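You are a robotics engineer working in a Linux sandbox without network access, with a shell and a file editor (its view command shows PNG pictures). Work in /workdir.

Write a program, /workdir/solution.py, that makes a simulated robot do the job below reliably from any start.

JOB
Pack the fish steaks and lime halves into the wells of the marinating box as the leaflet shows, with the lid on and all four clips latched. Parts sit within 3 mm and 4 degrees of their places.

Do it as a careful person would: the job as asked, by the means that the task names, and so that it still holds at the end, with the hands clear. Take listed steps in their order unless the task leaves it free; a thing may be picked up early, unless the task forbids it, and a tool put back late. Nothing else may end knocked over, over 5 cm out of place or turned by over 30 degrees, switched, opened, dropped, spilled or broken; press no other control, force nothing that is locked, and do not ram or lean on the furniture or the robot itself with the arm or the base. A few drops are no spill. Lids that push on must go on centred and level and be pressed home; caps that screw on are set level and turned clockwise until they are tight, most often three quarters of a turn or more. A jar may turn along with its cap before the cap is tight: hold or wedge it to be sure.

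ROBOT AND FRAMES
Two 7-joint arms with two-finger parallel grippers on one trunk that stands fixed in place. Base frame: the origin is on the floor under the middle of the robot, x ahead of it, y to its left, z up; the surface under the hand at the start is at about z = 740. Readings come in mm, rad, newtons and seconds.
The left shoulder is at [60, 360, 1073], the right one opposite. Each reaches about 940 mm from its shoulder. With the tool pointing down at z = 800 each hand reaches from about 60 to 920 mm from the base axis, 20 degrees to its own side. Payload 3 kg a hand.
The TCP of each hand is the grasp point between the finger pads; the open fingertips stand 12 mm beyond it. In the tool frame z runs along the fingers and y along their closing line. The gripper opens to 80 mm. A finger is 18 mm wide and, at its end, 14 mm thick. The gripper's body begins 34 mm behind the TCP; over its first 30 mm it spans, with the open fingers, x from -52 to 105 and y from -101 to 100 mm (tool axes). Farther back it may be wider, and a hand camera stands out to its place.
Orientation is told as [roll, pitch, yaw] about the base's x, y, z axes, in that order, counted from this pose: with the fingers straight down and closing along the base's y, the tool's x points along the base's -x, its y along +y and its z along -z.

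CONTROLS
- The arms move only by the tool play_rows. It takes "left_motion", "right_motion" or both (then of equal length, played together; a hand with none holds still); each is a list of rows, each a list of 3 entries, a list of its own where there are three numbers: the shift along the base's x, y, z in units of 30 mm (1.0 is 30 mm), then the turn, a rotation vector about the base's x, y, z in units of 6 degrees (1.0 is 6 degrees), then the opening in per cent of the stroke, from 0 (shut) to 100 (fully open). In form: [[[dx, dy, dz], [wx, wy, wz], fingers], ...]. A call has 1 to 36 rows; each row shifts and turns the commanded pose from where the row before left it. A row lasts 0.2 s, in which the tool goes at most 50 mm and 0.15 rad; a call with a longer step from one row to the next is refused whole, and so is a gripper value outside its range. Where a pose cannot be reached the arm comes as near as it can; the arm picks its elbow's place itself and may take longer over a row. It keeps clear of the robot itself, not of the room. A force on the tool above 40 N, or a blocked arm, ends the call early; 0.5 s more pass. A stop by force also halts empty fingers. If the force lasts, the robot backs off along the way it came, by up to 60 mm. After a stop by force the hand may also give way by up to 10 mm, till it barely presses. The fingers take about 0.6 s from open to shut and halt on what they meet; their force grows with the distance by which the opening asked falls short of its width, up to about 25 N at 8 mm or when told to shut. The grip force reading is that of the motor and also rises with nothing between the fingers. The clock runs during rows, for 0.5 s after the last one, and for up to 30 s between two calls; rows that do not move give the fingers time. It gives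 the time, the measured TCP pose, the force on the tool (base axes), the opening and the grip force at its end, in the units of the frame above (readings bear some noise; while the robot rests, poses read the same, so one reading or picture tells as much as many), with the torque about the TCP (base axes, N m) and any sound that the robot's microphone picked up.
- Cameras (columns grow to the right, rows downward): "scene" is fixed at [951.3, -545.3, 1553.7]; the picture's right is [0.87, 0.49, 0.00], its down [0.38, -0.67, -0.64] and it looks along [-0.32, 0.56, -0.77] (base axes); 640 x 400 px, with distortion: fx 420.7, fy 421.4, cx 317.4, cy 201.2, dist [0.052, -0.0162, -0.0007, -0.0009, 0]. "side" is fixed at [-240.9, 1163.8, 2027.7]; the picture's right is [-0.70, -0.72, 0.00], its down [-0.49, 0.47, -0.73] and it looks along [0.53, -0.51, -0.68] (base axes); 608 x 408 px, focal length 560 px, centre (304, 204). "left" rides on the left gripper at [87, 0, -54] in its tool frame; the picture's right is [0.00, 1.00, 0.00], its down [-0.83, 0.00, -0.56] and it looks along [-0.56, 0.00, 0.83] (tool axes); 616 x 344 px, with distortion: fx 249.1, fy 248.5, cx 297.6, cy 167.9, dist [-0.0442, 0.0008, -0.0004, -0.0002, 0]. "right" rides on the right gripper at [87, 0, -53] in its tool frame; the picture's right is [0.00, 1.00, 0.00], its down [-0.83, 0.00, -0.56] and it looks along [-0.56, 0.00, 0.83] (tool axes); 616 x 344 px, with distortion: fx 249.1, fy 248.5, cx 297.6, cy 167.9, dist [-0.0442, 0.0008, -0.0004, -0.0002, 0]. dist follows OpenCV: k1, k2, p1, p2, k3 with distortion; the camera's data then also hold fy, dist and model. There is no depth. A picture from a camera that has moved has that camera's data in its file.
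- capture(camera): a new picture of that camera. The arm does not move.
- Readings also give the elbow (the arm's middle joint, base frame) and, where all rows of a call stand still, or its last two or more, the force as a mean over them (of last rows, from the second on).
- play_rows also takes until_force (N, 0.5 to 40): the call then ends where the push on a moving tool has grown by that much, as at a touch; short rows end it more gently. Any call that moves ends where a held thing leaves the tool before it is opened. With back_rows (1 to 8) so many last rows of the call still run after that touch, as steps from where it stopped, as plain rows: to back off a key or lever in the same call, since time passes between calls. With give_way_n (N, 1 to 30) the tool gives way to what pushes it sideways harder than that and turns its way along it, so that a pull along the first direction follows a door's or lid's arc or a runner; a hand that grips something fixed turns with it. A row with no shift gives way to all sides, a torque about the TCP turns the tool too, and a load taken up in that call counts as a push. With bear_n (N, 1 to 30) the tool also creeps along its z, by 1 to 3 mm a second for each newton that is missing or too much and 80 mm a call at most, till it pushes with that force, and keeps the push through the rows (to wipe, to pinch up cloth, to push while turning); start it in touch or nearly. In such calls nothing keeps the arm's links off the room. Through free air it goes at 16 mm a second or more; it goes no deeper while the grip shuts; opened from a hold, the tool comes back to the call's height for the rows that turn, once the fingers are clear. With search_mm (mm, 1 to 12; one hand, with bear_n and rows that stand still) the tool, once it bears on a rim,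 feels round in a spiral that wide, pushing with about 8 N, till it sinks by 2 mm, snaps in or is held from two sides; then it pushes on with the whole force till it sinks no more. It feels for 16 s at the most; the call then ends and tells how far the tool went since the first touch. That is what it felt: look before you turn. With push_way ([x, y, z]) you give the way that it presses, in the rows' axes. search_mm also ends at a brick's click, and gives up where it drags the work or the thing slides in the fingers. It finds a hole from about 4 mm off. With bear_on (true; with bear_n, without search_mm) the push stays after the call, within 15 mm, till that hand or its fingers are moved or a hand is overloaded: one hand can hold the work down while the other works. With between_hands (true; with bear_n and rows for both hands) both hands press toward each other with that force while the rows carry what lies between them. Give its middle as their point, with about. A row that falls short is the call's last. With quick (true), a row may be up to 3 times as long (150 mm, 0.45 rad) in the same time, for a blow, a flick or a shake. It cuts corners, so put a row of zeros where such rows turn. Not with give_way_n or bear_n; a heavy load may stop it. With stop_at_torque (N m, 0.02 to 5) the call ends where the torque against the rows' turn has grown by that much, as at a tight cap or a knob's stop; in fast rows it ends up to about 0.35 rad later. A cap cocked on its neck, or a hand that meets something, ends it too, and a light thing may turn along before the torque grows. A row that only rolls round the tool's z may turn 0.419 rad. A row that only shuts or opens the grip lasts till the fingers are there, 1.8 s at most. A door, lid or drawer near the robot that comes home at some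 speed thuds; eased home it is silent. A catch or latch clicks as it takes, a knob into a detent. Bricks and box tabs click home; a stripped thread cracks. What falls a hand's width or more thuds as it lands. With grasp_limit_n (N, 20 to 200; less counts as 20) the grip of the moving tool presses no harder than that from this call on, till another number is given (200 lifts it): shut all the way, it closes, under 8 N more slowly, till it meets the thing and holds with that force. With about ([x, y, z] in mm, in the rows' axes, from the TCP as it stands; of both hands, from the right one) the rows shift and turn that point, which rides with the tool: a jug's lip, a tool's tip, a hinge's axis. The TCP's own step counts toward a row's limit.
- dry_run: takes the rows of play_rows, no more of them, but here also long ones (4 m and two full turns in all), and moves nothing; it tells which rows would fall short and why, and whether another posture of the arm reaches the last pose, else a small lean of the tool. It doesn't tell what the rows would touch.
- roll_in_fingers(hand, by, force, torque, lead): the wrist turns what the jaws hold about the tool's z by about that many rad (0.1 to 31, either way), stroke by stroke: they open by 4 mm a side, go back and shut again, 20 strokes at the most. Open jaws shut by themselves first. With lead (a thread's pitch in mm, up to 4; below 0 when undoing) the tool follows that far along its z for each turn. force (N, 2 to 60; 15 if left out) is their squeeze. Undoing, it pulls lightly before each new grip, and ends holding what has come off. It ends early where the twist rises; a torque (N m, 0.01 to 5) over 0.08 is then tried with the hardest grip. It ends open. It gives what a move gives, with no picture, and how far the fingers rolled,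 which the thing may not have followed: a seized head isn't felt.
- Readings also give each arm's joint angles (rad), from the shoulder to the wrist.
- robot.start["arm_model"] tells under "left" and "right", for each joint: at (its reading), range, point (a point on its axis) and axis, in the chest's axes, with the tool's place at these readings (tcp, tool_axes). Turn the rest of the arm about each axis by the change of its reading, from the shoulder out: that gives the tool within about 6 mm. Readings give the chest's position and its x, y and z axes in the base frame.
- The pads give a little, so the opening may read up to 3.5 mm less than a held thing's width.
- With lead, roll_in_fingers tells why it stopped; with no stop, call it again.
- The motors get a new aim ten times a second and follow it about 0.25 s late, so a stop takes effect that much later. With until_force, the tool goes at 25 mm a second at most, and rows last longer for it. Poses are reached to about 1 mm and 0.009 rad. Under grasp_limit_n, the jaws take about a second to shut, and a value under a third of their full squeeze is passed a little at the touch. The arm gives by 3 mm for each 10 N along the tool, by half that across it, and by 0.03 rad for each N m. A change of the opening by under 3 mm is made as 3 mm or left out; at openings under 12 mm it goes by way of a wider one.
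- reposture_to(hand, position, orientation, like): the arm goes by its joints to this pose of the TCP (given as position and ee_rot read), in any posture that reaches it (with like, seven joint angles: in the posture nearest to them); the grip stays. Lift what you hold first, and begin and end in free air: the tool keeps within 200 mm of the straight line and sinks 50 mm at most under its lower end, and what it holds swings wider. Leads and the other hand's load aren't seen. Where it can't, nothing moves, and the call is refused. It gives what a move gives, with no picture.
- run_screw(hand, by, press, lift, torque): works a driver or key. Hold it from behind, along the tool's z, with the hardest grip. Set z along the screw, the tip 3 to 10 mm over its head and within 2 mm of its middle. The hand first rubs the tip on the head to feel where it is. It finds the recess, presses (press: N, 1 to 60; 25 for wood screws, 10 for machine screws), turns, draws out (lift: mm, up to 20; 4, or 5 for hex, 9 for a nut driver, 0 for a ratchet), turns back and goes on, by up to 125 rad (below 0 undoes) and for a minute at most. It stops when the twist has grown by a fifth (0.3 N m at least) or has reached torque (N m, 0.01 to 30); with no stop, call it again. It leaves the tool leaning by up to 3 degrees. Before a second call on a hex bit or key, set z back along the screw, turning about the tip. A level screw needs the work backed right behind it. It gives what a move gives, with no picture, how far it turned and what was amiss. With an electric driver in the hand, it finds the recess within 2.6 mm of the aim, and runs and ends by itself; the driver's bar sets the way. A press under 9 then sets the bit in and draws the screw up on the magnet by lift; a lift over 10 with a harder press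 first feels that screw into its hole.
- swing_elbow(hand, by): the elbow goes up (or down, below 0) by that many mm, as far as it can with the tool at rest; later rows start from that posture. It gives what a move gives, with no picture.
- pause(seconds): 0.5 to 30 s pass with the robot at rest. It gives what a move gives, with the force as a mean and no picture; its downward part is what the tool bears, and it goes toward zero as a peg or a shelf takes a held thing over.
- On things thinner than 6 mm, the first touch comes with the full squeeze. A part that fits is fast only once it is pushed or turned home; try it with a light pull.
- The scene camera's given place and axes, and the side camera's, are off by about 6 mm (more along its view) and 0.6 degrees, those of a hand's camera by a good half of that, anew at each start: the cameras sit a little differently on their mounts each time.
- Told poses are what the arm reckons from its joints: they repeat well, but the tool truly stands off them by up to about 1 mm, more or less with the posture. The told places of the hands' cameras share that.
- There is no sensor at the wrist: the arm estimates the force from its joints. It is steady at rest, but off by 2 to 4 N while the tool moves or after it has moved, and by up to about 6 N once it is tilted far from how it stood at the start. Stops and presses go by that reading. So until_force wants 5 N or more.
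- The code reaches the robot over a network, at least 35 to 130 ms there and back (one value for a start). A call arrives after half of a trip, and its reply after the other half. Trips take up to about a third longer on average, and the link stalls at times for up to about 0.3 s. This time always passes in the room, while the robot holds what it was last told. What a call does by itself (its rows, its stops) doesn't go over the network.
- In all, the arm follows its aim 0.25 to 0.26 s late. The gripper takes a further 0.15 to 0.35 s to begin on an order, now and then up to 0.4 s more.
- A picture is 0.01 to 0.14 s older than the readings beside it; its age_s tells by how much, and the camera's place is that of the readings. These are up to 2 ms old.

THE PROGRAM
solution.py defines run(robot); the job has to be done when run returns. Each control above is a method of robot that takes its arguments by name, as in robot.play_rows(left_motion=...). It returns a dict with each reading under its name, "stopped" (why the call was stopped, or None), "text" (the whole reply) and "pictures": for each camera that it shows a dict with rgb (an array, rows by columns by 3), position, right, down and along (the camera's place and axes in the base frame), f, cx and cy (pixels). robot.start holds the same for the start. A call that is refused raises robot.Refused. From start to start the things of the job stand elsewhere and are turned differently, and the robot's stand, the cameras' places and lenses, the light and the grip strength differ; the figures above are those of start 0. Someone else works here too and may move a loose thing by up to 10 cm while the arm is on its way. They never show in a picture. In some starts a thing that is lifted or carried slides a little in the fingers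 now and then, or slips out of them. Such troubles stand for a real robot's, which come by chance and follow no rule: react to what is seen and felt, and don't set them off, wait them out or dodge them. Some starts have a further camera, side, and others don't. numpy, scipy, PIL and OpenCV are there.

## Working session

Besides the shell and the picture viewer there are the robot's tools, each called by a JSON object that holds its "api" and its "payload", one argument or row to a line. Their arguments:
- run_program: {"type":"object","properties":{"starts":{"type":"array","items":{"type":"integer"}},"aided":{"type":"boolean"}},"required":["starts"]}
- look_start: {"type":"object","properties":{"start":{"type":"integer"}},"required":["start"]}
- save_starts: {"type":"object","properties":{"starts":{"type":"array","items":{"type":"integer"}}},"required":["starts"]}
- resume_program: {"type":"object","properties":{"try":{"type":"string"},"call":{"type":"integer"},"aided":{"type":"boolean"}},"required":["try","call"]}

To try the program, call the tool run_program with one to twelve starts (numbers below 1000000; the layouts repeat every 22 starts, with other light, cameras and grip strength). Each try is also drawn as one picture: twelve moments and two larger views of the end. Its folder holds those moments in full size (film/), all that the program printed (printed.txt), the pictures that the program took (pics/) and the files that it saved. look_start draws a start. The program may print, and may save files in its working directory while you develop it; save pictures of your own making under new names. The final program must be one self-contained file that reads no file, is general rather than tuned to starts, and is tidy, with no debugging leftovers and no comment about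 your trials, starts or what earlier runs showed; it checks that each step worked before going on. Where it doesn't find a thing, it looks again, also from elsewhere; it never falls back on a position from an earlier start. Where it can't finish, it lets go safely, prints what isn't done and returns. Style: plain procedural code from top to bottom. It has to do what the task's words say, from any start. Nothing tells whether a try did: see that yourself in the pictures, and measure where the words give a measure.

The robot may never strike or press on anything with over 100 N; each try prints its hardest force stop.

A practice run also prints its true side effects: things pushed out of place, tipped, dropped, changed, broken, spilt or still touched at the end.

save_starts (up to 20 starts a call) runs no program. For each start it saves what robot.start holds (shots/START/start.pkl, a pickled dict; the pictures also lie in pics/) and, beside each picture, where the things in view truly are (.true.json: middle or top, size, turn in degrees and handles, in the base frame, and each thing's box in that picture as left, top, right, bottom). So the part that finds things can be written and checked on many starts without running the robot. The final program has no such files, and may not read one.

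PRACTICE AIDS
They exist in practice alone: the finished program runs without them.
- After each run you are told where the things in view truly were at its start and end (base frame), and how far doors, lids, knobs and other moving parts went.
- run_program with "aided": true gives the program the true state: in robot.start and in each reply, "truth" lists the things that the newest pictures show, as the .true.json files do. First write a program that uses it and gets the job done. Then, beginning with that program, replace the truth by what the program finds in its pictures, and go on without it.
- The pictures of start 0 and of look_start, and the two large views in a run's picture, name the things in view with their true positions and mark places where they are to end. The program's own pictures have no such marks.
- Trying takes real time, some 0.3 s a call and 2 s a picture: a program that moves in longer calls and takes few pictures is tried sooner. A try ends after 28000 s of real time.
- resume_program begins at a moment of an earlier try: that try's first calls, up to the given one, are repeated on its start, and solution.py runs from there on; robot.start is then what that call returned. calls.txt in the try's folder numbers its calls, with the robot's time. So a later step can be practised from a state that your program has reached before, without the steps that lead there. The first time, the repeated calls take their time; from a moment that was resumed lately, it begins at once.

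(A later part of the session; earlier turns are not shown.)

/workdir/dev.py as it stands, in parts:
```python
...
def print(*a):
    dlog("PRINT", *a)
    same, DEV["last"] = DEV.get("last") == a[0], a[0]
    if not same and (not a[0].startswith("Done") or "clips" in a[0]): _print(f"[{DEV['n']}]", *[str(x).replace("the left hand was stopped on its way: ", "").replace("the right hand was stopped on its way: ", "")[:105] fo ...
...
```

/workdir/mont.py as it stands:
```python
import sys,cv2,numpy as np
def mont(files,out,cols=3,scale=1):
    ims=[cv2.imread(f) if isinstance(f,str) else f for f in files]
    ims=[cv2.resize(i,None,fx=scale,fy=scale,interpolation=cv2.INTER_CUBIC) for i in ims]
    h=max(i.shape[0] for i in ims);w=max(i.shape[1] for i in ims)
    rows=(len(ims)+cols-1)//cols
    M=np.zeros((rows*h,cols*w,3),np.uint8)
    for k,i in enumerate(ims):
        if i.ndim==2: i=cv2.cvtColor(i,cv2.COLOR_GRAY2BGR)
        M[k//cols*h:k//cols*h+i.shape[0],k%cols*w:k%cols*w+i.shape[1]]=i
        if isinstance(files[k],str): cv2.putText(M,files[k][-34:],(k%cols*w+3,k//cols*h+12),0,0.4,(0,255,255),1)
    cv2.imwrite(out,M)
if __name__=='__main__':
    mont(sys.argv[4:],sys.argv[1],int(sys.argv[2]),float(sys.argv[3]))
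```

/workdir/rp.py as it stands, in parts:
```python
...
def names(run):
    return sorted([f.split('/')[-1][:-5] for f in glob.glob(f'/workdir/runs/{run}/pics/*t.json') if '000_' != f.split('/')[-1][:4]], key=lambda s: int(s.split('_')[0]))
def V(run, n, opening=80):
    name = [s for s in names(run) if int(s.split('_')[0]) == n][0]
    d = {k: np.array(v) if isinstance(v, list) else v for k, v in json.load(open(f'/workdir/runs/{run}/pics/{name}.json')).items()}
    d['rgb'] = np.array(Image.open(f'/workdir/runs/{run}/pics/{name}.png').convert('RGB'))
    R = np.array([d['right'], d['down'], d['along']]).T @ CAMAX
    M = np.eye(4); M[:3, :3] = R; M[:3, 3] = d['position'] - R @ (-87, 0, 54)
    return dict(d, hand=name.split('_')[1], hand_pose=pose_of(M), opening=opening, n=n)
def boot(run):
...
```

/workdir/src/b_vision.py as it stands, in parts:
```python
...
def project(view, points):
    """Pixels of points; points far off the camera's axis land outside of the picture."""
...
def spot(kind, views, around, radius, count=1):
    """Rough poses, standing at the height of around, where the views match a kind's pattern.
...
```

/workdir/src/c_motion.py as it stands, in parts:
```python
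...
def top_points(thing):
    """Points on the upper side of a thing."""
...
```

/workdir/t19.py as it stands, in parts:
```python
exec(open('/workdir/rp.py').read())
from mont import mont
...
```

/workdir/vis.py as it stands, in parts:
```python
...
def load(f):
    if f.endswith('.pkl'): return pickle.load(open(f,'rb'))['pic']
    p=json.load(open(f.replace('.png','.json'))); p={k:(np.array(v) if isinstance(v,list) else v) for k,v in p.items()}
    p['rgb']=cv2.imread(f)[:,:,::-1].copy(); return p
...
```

{"api": "resume_program", "payload": {
  "try": "038_start46",
  "call": 105
}}

```text
start 46: the program ran to its end; ended at 236 s after 5 calls; force stops 0; side effects: none; picture: runs/040_start46/film.png
truly, at the start (base frame, mm): steel marinating box middle [494.0, 289.0, 773.0], turned 27.0 degrees; white upper deck middle [351.0, 603.0, 755.0], turned -112.0 degrees; clear box lid middle [654.0, 608.0, 756.0], turned 1.0 degrees; turmeric rubbed fish steak middle [249.0, -4.0, 751.0], turned 93.0 degrees; turmeric rubbed fish steak middle [281.0, -181.0, 751.0], turned 89.0 degrees; turmeric rubbed fish steak middle [368.0, -99.0, 751.0], turned 107.0 degrees; turmeric rubbed fish steak middle [517.0, -248.0, 749.0], turned -73.0 degrees; turmeric rubbed fish steak middle [618.0, -56.0, 749.0], turned 52.0 degrees; turmeric rubbed fish steak middle [603.0, 88.0, 749.0], turned 23.0 degrees; turmeric rubbed fish steak middle [734.0, -103.0, 749.0], turned -71.0 degrees; turmeric rubbed fish steak middle [395.0, 91.0, 749.0], turned 166.0 degrees; lime half middle [259.0, 179.0, 754.0], turned -90.0 degrees; lime half middle [259.0, 111.0, 754.0], turned -90.0 degrees; front box clip middle [549.0, 180.0, 781.0], turned to 70.0 degrees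 (shut 0.0, open 70.0); left box clip middle [354.0, 218.0, 781.0], turned to 70.0 degrees (shut 0.0, open 70.0); back box clip middle [439.0, 398.0, 781.0], turned to 70.0 degrees (shut 0.0, open 70.0)
truly, at the end (base frame, mm): steel marinating box middle [494.0, 289.0, 773.0], turned 27.0 degrees; white upper deck middle [351.0, 603.0, 755.0], turned -112.0 degrees; clear box lid middle [654.0, 608.0, 756.0], turned 1.0 degrees; turmeric rubbed fish steak middle [541.0, 362.0, 755.0], turned -153.0 degrees; turmeric rubbed fish steak middle [281.0, -181.0, 751.0], turned 89.0 degrees; turmeric rubbed fish steak middle [579.0, 285.0, 755.0], turned -154.0 degrees; turmeric rubbed fish steak middle [517.0, -248.0, 749.0], turned -73.0 degrees; turmeric rubbed fish steak middle [618.0, -56.0, 749.0], turned 52.0 degrees; turmeric rubbed fish steak middle [603.0, 88.0, 749.0], turned 23.0 degrees; turmeric rubbed fish steak middle [734.0, -103.0, 749.0], turned -71.0 degrees; turmeric rubbed fish steak middle [395.0, 91.0, 749.0], turned 166.0 degrees; lime half middle [259.0, 179.0, 754.0], turned -90.0 degrees; lime half middle [259.0, 111.0, 754.0], turned -90.0 degrees; steel fish board middle [404.0, -82.0, 741.0], turned -89.0 degrees; small steel dish middle [259.0, 145.0, 744.0], turned -90.0 degrees; left box clip middle [354.0, 218.0, 781.0], turned to 70.0 degrees (shut 0.0, open 70.0)
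truly, parts that move: front box clip turns from 0 (shut) to 70 (open) degrees: 70 at the start, 70 to 70 on the way, 70 at the end; left box clip turns from 0 (shut) to 70 (open) degrees: 70 at the start, 70 to 70 on the way, 70 at the end; back box clip turns from 0 (shut) to 70 (open) degrees: 70 at the start, 70 to 70 on the way, 70 at the end
231.4 [560.2, -638.1, 991.1] [0.316, 0.239, -0.855, 2.077, 0.225, 0.915, -0.665] [199.9, -380.0, 1367.1] None ['right hand out of reach, approached as far as the arm can: row 1']
232.6 [240.4, -191.5, 861.0] [0.812, 0.545, 0.578, 1.974, -0.843, 1.016, -0.733] [180.9, 167.0, 1307.8] None ['left hand out of reach, approached as far as the arm can: row 3 (row 3: the arm would meet the other arm; short by 19.0 mm and 0.0 rad)']
233.5 [560.2, -638.1, 991.1] [0.316, 0.239, -0.857, 2.077, 0.227, 0.915, -0.667] [201.0, -380.1, 1367.0] None ['right hand out of reach, approached as far as the arm can: row 1']
234.7 [560.2, -638.1, 991.2] [0.316, 0.239, -0.857, 2.077, 0.227, 0.915, -0.667] [201.0, -380.1, 1367.0] None []
235.8 [240.3, -191.8, 861.0] [0.951, 0.504, 0.422, 1.983, -0.757, 0.963, -0.78] [158.8, 162.0, 1313.1] None ['left hand out of reach, approached as far as the arm can: row 1']
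```

```bash
cd /workdir && python3 - <<'E'
import json,glob
L=sorted(glob.glob('/workdir/runs/038_start49/pics/*t.json'),key=lambda f:int(f.split('/')[-1].split('_')[0]))
print(" ".join(f"{f.split('/')[-1][:-5].replace('_left','L').replace('_right','R')}:{','.join(str(int(x)) for x in json.load(open(f))['position'])}" for f in L[-48:]))
E
grep -h "pull_clip\|push_clip" runs/036_start31/log.txt | head -32 | cut -c1-170
```

```text
507L:852,518,998 509L:779,578,828 516L:652,266,881 520L:655,266,875 522L:654,266,863 529L:680,175,1028 531L:680,175,1028 533L:681,175,1018 535L:681,175,1018 537L:725,300,954 547L:680,175,1019 549L:725,300,955 556L:680,176,1018 558L:723,302,954 560L:680,177,1018 562L:635,51,954 572L:681,175,1018 575L:636,49,954 582L:680,175,1018 584L:635,50,954 586L:680,175,1018 588L:588,208,955 598L:679,175,1019 600L:588,209,955 610L:681,176,1018 612L:588,209,955 614L:680,175,1018 616L:772,143,954 625L:681,176,1017 627L:681,176,1017 629L:726,302,953 631L:681,176,1017 633L:636,51,953 635L:681,176,1017 638L:589,209,954 640L:681,176,1017 642L:774,143,953 650L:681,176,1018 652L:681,176,1018 654L:726,301,953 656L:680,176,1018 658L:636,50,954 660L:680,175,1018 662L:588,209,954 664L:680,176,1018 666L:773,143,954 677L:681,175,1018 679L:772,141,955
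[456]    move pull_clip l 6 [579.9, 159.7, 787.8] [-0.2  0.2 11.6] F [0.2, -0.2, -0.1] op 46.0 0.1 t 822.5  
[457]    fingers pull_clip l 5 [580.3, 158.7, 787.5] [ 0.1  0.1 11.6] F [1.0, -3.4, -0.1] op 31.9 40.5 t 824.5  
[458]    pull_clip draw_near l 11 [544.1, 153.3, 787.9] [-0.1 -0.2 11.7] F [10.1, 1.2, 0.1] op 31.9 41.6 t 827.2  
[470]    move pull_clip l 6 [869.3, 220.9, 788.2] [ -4.1 -11.5  12. ] F [1.0, -0.8, 0.7] op 46.0 0.1 t 851.7  
[471]    fingers pull_clip l 5 [869.4, 220.8, 788.3] [ -4.1 -11.5  12. ] F [1.2, -0.9, 0.7] op 32.3 19.6 t 853.4  
[472]    pull_clip latch l 15 [849.2, 218.5, 805.6] [ -3.  -11.7  11.1] F [7.4, 1.1, -5.6] op 32.5 23.8 t 857.0  
[481]    move push_clip l 8 [876.4, 225.2, 801.7] [ -4.6 -10.9  12.8] F [-0.2, -0.9, 0.7] op 0.0 32.4 t 877.5  
[482]    push_clip latch l 13 [858.1, 221.1, 812.0] [ -4.6 -10.9  12.8] F [1.1, -1.5, -0.8] op 0.0 31.9 t 880.7  heard: click 
[483]    push_clip latch l 4 [876.2, 224.4, 802.3] [ -4.6 -10.8  12.8] F [0.2, -0.7, 0.1] op 0.0 31.1 t 882.0  
[495]    move pull_clip l 7 [541.4, 153.5, 788.7] [   0.4    0.1 -168. ] F [-0.5, -0.4, -0.2] op 46.0 0.0 t 905.0  
[496]    fingers pull_clip l 5 [541.4, 153.0, 788.8] [   0.4    0.1 -168. ] F [0.3, -3.4, -0.3] op 31.9 20.7 t 906.9  
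[497]    pull_clip latch l 15 [561.1, 158.1, 808.3] [   0.    -0.4 -168.1] F [-3.0, -1.2, -3.2] op 31.9 20.6 t 910.5  
[505]    move push_clip l 7 [531.0, 152.9, 801.4] [   0.1   -0.1 -168.3] F [0.1, 0.2, 0.0] op 0.0 32.4 t 927.9  
[506]    push_clip latch l 14 [550.5, 156.2, 810.6] [   0.1   -0.1 -168.3] F [-0.4, -0.1, 0.3] op 0.0 31.7 t 931.2  heard: click 
[507]    push_clip latch l 4 [530.5, 151.9, 801.0] [   0.1   -0.1 -168.3] F [0.3, 1.4, 0.0] op 0.0 31.7 t 932.6  
[519]    move pull_clip l 7 [677.4, 317.4, 787.7] [  0.2  -0.2 -78.5] F [-0.6, 0.2, 0.6] op 45.8 0.0 t 953.5  
[520]    fingers pull_clip l 5 [677.4, 317.3, 787.7] [  0.2  -0.2 -78.2] F [0.2, 0.4, 0.6] op 31.9 20.7 t 955.5  
[521]    pull_clip latch l 15 [681.2, 297.6, 808.1] [  0.    0.1 -78.1] F [-4.2, 3.0, -3.9] op 31.9 21.1 t 959.0  
[529]    move push_clip l 7 [675.3, 326.2, 801.3] [ -0.2  -0.2 -78.2] F [-0.4, 0.6, 0.7] op 0.0 32.2 t 974.2  
[530]    push_clip latch l 13 [680.2, 307.8, 811.6] [ -0.2  -0.2 -78.2] F [-0.6, -0.1, -0.1] op 0.0 32.1 t 977.3  heard: click 
[531]    push_clip latch l 4 [676.1, 325.4, 802.2] [ -0.2  -0.2 -78.2] F [0.3, -0.2, 1.4] op 0.0 31.8 t 978.7  
[543]    move pull_clip l 6 [731.4, 60.2, 787.9] [  0.1   0.  -78. ] F [0.1, 0.2, 0.3] op 46.0 0.0 t 998.3  
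[544]    fingers pull_clip l 5 [731.4, 60.2, 787.8] [ -0.4   0.  -78. ] F [0.2, 0.2, 0.5] op 31.9 20.0 t 1000.2  
[545]    pull_clip latch l 15 [727.0, 79.8, 808.3] [  0.   -0.5 -78.2] F [0.4, -2.9, -3.0] op 31.9 20.6 t 1003.8  
[554]    move push_clip l 8 [733.5, 49.4, 801.2] [  0.2  -0.2 -78.4] F [-0.6, 0.4, 0.6] op 0.0 31.9 t 1021.0  
[555]    push_clip latch l 13 [728.6, 68.6, 811.1] [  0.2  -0.2 -78.4] F [0.0, 0.0, -0.1] op 0.0 32.3 t 1024.1  heard: click 
[556]    push_clip latch l 4 [732.6, 49.8, 801.3] [  0.1  -0.2 -78.4] F [0.7, 0.6, 0.4] op 0.0 31.8 t 1025.5  
```

```bash
cd /workdir && P=runs/038_start49/pics; python3 mont.py tmp/m.png 3 0.7 $P/614_left.png $P/616_left.png $P/642_left.png $P/666_left.png $P/679_left.png runs/038_start49/film/$(ls runs/038_start49/film | sed -n 11p); tail -62 runs/038_start49/calls.txt | awk '{printf "%s:%s%s ", $1, $2, substr($4,1,1)}'
```

```text
564:1102.6p 565:1103.6p 566:1104.6p 567:1106.0p 568:1108.6p 569:1110.1p 570:1112.9p 571:1113.0c 572:1114.9p 573:1115.0c 574:1118.3p 575:1118.4c 576:1121.1p 577:1121.2c 578:1124.5p 579:1124.6c 580:1127.3p 581:1127.4c 582:1130.5p 583:1130.6c 584:1133.1p 585:1133.2c 586:1137.1p 587:1137.2c 588:1141.5p 589:1142.5p 590:1143.5p 591:1145.4p 592:1147.2p 593:1148.8p 594:1151.9p 595:1152.0c 596:1153.9p 597:1154.0c 598:1157.3p 599:1157.4c 600:1160.1p 601:1160.2c 602:1163.5p 603:1163.6c 604:1166.3p 605:1166.4c 606:1169.5p 607:1169.6c 608:1172.1p 609:1172.2c 610:1176.1p 611:1176.2c 612:1180.4p 613:1181.7p 614:1182.7p 615:1184.5p 616:1186.5p 617:1190.1p 618:1193.0p 619:1194.4p 620:1197.5p 621:1197.6c 622:1201.8p 623:1202.0c 624:1206.9p 625:1208.5p 
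```

View /workdir/tmp/m.png

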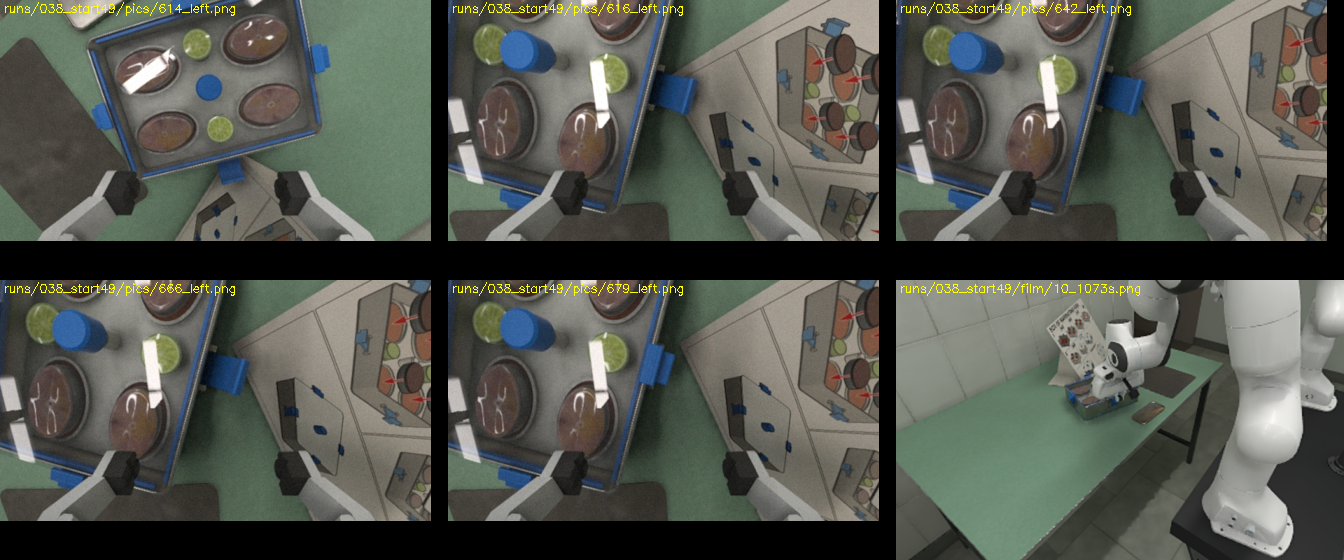

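```bash
cd /workdir && cat > t20.py <<'E'
exec(open('/workdir/rp.py').read())
from mont import mont
run='038_start49'; boot(run); L=the('leaflet'); print(L['pose'], the('box')['pose'])
ns=[int(s.split('_')[0]) for s in names(run)]
print(spot('leaflet',[V(run,n) for n in ns[:6]],WORKPLACE,640,2))
ims=[]
box=[n for n in ns[16:] if abs(V(run,n)['position']-(681,176,1018)).max()<6]; print(box)
for n in [ns[4],box[0],box[2],box[4],box[6],box[8],614,640,677]:
    v=V(run,n); im=v['rgb'][...,::-1].copy()
    for p in project(v,top_points(L)): cv2.circle(im,tuple(int(x) for x in p),1,(0,0,255),-1)
    cv2.putText(im,str(n),(5,20),0,0.7,(0,255,255),2); ims.append(im)
mont(ims,'tmp/m.png',3,0.7)
E
python3 t20.py; python3 - <<'E'
import json,glob
for s in range(22):
    for f in glob.glob(f'/workdir/shots/{s}/pics/*.true.json'):
        d=json.load(open(f)); T=d['things'] if isinstance(d,dict) else d
        l=[t for t in T if 'leaflet' in t['name']]
        if l: print(s,l[0].get('centre'),l[0].get('yaw'),end=' | '); break
E
```

```text
steak [[1.0, 3.2], [1.0, 2.98], [1.0, 4.0]] [2.02, -1.92, 2.18, 0.03, 0.08, 0.06]
box [[0.87, 4.88]] [1.24, -0.11, 2.51, 0.21, 0.13, 0.02]
[873.  96. 740.  10.   0.   0.] [681.4 175.8 740.   70.7   0.    0. ]
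[(np.float64(0.4927706718444824), array([441., 570., 740.,  -4.,   0.,   0.])), (np.float64(0.4442068040370941), array([873.,  93., 740.,  10.,   0.,   0.]))]
[50, 217, 248, 302, 505, 533, 535, 547, 556, 560, 572, 582, 586, 598, 610, 614, 625, 627, 631, 635, 640, 650, 652, 656, 660, 664, 677]
2 [812.0, 241.0, 873.0] -90.0 | 
```

View /workdir/tmp/m.png

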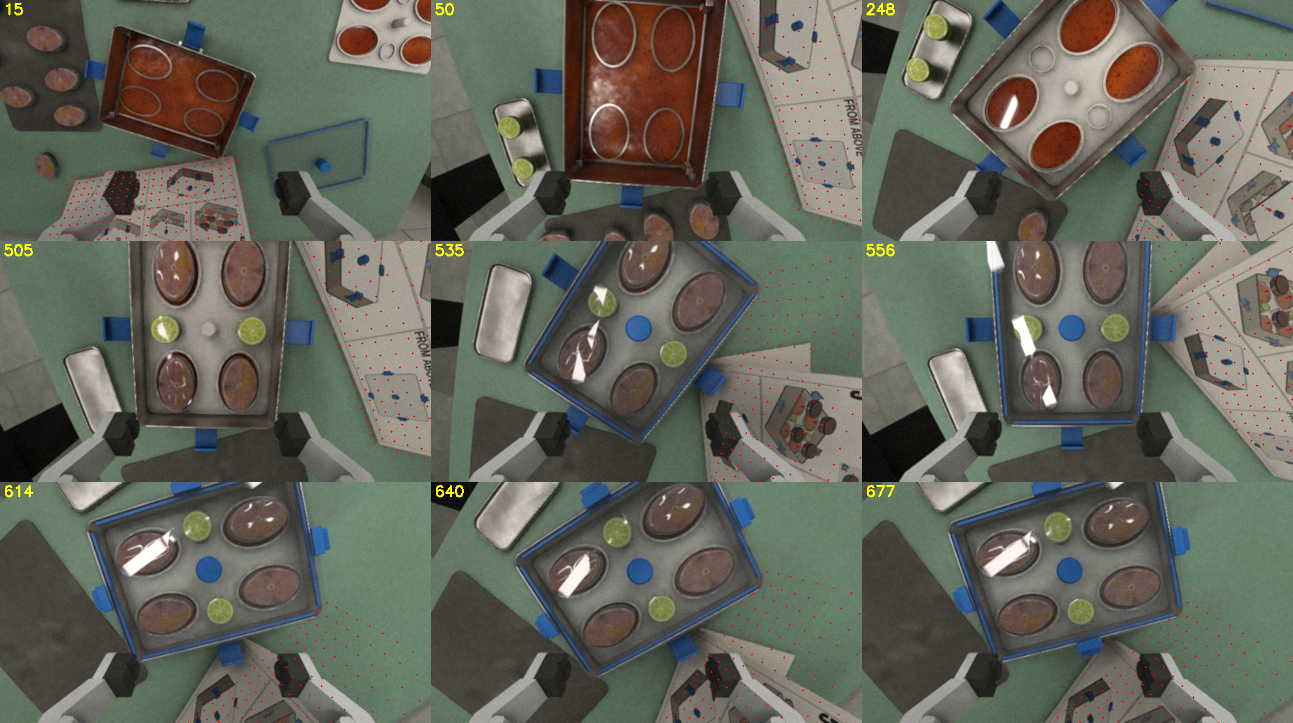

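```bash
cd /workdir && P=runs/038_start49; ls $P/film; python3 mont.py tmp/m.png 3 0.7 $P/pics/507_left.png $P/pics/516_left.png $P/pics/529_left.png $P/film/$(ls $P/film | sed -n 1p) $P/film/$(ls $P/film | sed -n 10p) $P/film/$(ls $P/film | sed -n 12p); grep -h "spot leaflet" runs/0[23]*/log.txt | cut -c1-90 | tail -32
```

```text
00_0s.png
01_44s.png
02_89s.png
03_138s.png
04_203s.png
05_287s.png
06_398s.png
07_561s.png
08_782s.png
09_917s.png
10_1073s.png
11_1209s.png
[14] spot leaflet 0.74@[873, 96, 12] 0.49@[438, 573, -4] 0.48@[1122, 579, 0]
[14] spot leaflet 0.90@[951, 123, 8] 0.52@[504, 522, -4] 0.46@[1119, 582, 0]
[14] spot leaflet 0.77@[939, 285, -6] 0.49@[519, 600, -8] 0.42@[222, 786, 2]
[14] spot leaflet 0.91@[924, 303, -2] 0.51@[480, 546, 6] 0.45@[441, 78, -2]
[14] spot leaflet 0.61@[861, 171, 2] 0.51@[468, 456, -6] 0.42@[219, 795, 2]
[14] spot leaflet 0.59@[885, 144, 0] 0.49@[1122, 606, 0] 0.49@[582, 507, 12]
[14] spot leaflet 0.72@[843, 81, -4] 0.71@[1083, 606, 0] 0.50@[381, 531, 0]
[14] spot leaflet 0.86@[837, 15, -6] 0.64@[1086, 534, 0] 0.51@[441, 471, 2]
[14] spot leaflet 0.91@[963, 150, 2] 0.50@[534, 591, -14] 0.46@[1122, 588, 0]
[14] spot leaflet 0.87@[963, 210, -2] 0.50@[495, 633, -2] 0.43@[1119, 600, 0]
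[14] spot leaflet 0.88@[714, 243, 0] 0.66@[939, 678, 0] 0.51@[954, -168, 0]
[14] spot leaflet 0.71@[843, 78, -4] 0.70@[1083, 624, 0] 0.50@[381, 549, 0]
[14] spot leaflet 0.86@[837, 15, -6] 0.63@[1083, 534, 0] 0.51@[441, 468, 2]
[14] spot leaflet 0.87@[819, 159, 4] 0.62@[1083, 639, 0] 0.49@[1092, -249, 2]
[14] spot leaflet 0.82@[867, 144, 2] 0.48@[447, 636, -8] 0.47@[1119, 621, 0]
[14] spot leaflet 0.86@[960, 144, 2] 0.49@[528, 585, -12] 0.48@[1122, 594, 0]
[14] spot leaflet 0.88@[957, 198, 0] 0.50@[495, 663, -2] 0.43@[1122, 615, 0]
[14] spot leaflet 0.88@[714, 243, 0] 0.66@[939, 678, 0] 0.51@[954, -168, 0]
[14] spot leaflet 0.86@[960, 183, 0] 0.46@[480, 456, 0] 0.42@[216, 795, 2]
[14] spot leaflet 0.88@[714, 243, 0] 0.67@[939, 681, 0] 0.52@[954, -171, 0]
[14] spot leaflet 0.86@[960, 183, 0] 0.46@[480, 459, 0] 0.42@[216, 795, 2]
[14] spot leaflet 0.76@[948, 138, -10] 0.42@[219, 795, 2] 0.37@[489, -75, 2]
[14] spot leaflet 0.76@[948, 141, -10] 0.42@[216, 795, 2] 0.37@[489, -75, 2]
[14] spot leaflet 0.73@[861, 213, 4] 0.50@[471, 564, -8] 0.42@[219, 786, 2]
[14] spot leaflet 0.85@[837, 15, -6] 0.62@[1086, 534, 0] 0.51@[441, 468, 2]
[14] spot leaflet 0.68@[900, 228, -6] 0.49@[447, 486, 4] 0.42@[219, 789, 2]
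[14] spot leaflet 0.76@[948, 141, -10] 0.42@[216, 795, 2] 0.37@[489, -75, 2]
[14] spot leaflet 0.91@[924, 303, -2] 0.51@[477, 561, 6] 0.45@[441, 75, -2]
[14] spot leaflet 0.86@[894, 219, -6] 0.51@[459, 546, 0] 0.42@[216, 792, 2]
[14] spot leaflet 0.72@[843, 81, -4] 0.71@[1083, 630, 0] 0.51@[381, 534, 0]
[14] spot leaflet 0.87@[819, 159, 4] 0.61@[1083, 636, 0] 0.49@[1092, -249, 2]
[14] spot leaflet 0.91@[963, 150, 2] 0.50@[534, 591, -14] 0.46@[1125, 588, 0]
```

View /workdir/tmp/m.png

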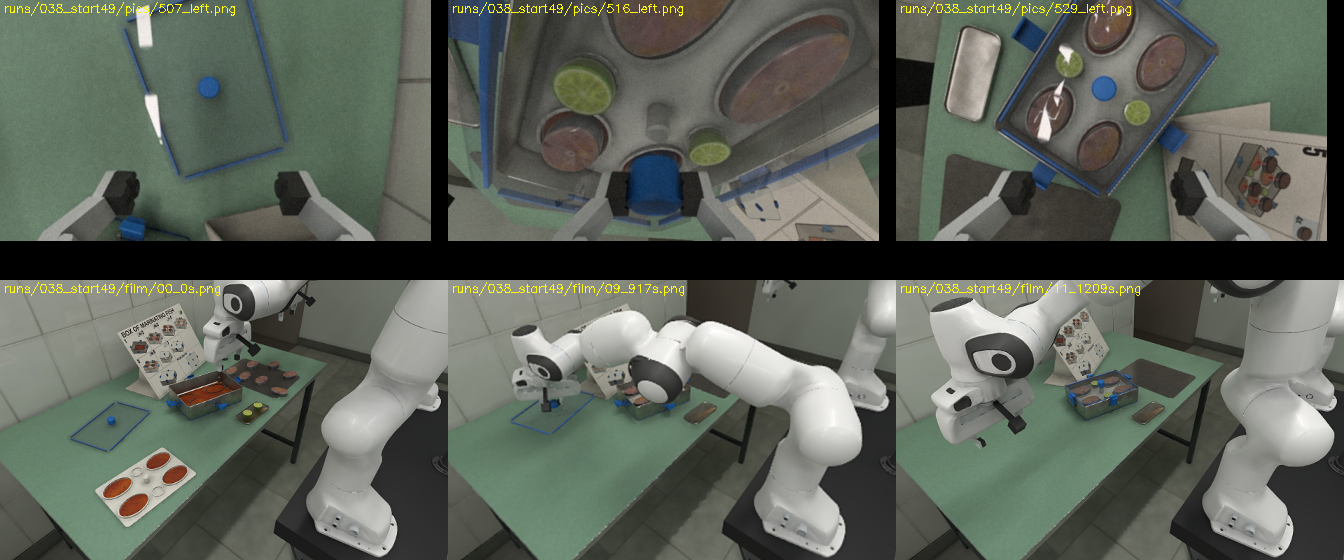

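```bash
cd /workdir && cat > lf.py <<'E'
# leaflet displacement between the first and the last film frame (pixels), by template matching
import sys,glob,cv2,numpy as np
for pat in sys.argv[1:]:
  for run in sorted(glob.glob(f'/workdir/runs/{pat}*')):
    fs=sorted(glob.glob(run+'/film/[01]*s.png'))
    if len(fs)<12: continue
    a,b=[cv2.imread(f) for f in (fs[0],fs[11])]
    ga,gb=[cv2.cvtColor(cv2.resize(i,None,fx=2,fy=2),cv2.COLOR_BGR2GRAY) for i in (a,b)]
    sift=cv2.SIFT_create(); ka,da=sift.detectAndCompute(ga,None); kb,db=sift.detectAndCompute(gb,None)
    ref=cv2.cvtColor(cv2.resize(cv2.imread('/workdir/runs/038_start49/film/00_0s.png'),None,fx=2,fy=2),cv2.COLOR_BGR2GRAY)
    mask=np.zeros_like(ref); cv2.fillConvexPoly(mask,(np.array([(122,58),(188,29),(210,78),(152,112)])/0.7*2).astype(np.int32),255)
    kr,dr=sift.detectAndCompute(ref,mask); bf=cv2.BFMatcher()
    m=[x for x,y in bf.knnMatch(dr,da,k=2) if x.distance<0.8*y.distance]
    H,inl=cv2.estimateAffine2D(np.float32([kr[x.queryIdx].pt for x in m]),np.float32([ka[x.trainIdx].pt for x in m]),ransacReprojThreshold=5)
    ma=cv2.warpAffine(mask,H,ga.shape[::-1]); idx=[i for i,k in enumerate(ka) if ma[int(k.pt[1]),int(k.pt[0])]]
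    m=[x for x,y in bf.knnMatch(da[idx],db,k=2) if x.distance<0.7*y.distance]
    d=np.array([np.subtract(kb[x.trainIdx].pt,ka[idx[x.queryIdx]].pt) for x in m])/2
    print(run[14:],'located',int(inl.sum()),'matched',len(m),'of',len(idx),'shift px',np.percentile(np.linalg.norm(d,axis=1),[50,85]).round(1) if len(d) else None)
E
python3 lf.py 02 03
```

```text
020_start22 located 140 matched 213 of 312 shift px [0.  0.1]
020_start30 located 93 matched 187 of 411 shift px [0.  0.1]
020_start31 located 130 matched 239 of 312 shift px [0.  0.1]
020_start32 located 25 matched 218 of 274 shift px [0.  0.1]
021_start23 located 123 matched 311 of 332 shift px [0. 0.]
021_start24 located 6 matched 147 of 179 shift px [0.  0.1]
021_start36 located 145 matched 313 of 356 shift px [0.  0.1]
021_start37 located 117 matched 159 of 314 shift px [5.8 6.5]
021_start38 located 108 matched 98 of 279 shift px [0.  0.1]
021_start39 located 3 matched 209 of 432 shift px [0.  0.1]
022_start38 located 108 matched 92 of 279 shift px [0.  0.3]
023_start38 located 108 matched 239 of 279 shift px [0. 0.]
024_start38 located 108 matched 102 of 279 shift px [0.  0.1]
024_start39 located 3 matched 215 of 432 shift px [0.  0.1]
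024_start40 located 64 matched 223 of 336 shift px [0.  0.1]
024_start41 located 4 matched 265 of 434 shift px [0.  0.1]
024_start42 located 17 matched 188 of 212 shift px [0.  0.1]
024_start43 located 156 matched 13 of 315 shift px [ 65.5 330. ]
025_start25 located 150 matched 263 of 364 shift px [0.  0.1]
025_start26 located 33 matched 5 of 208 shift px [ 20.6 106.6]
025_start27 located 121 matched 43 of 265 shift px [0. 0.]
025_start28 located 135 matched 217 of 335 shift px [0.  0.1]
025_start29 located 138 matched 306 of 335 shift px [0.  0.1]
025_start34 located 106 matched 328 of 371 shift px [0.  0.1]
025_start38 located 108 matched 105 of 279 shift px [0.  0.1]
025_start43 located 156 matched 20 of 315 shift px [ 60.7 157.9]
026_start28 located 135 matched 305 of 335 shift px [0.  0.1]
027_start33 located 16 matched 228 of 247 shift px [0.  0.1]
027_start35 located 140 matched 232 of 310 shift px [0. 0.]
027_start44 located 25 matched 238 of 247 shift px [0. 0.]
027_start45 located 56 matched 338 of 370 shift px [0.  0.1]
028_start24 located 6 matched 158 of 179 shift px [0.  0.1]
028_start33 located 16 matched 211 of 247 shift px [0.  0.1]
028_start35 located 140 matched 277 of 310 shift px [0.  0.1]
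028_start37 located 117 matched 164 of 314 shift px [0.  0.1]
028_start42 located 17 matched 198 of 212 shift px [0.  0.1]
029_start22 located 140 matched 280 of 312 shift px [0. 0.]
029_start23 located 123 matched 311 of 332 shift px [0.  0.1]
029_start24 located 6 matched 154 of 179 shift px [0.  0.2]
029_start30 located 93 matched 41 of 411 shift px [0.  0.1]
030_start23 located 123 matched 314 of 332 shift px [0. 0.]
031_start23 located 126 matched 321 of 334 shift px [0. 0.]
032_start23 located 126 matched 317 of 334 shift px [0. 0.]
033_start23 located 126 matched 316 of 334 shift px [0.  0.1]
034_start24 located 6 matched 156 of 179 shift px [0.  0.1]
034_start30 located 93 matched 42 of 411 shift px [0.  0.1]
034_start31 located 130 matched 216 of 312 shift px [0.  0.1]
035_start31 located 130 matched 281 of 312 shift px [0.  0.1]
035_start32 located 25 matched 252 of 274 shift px [0.  0.1]
035_start35 located 140 matched 220 of 310 shift px [0.  0.1]
036_start26 located 33 matched 0 of 208 shift px None
036_start31 located 130 matched 280 of 312 shift px [0.  0.1]
036_start34 located 106 matched 333 of 371 shift px [0.  0.1]
036_start36 located 145 matched 137 of 356 shift px [0.  0.1]
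037_start33 located 16 matched 220 of 247 shift px [0.  0.1]
037_start37 located 117 matched 288 of 314 shift px [0.  0.1]
037_start44 located 25 matched 241 of 247 shift px [0. 0.]
038_start46 located 128 matched 7 of 276 shift px [1.000e-01 3.856e+02]
038_start47 located 134 matched 249 of 287 shift px [0.  0.1]
038_start48 located 3 matched 125 of 133 shift px [0.  0.1]
038_start49 located 290 matched 49 of 287 shift px [30.4 39.7]
039_start46 located 128 matched 246 of 276 shift px [0.  0.1]
```

```bash
cd /workdir && F=""; for r in 025_start43 036_start26; do F="$F $(ls runs/$r/film/00_*) $(ls runs/$r/film/10_*) $(ls runs/$r/film/11_*)"; done; python3 mont.py tmp/m.png 3 0.6 $F
```

```text
(no output)
```

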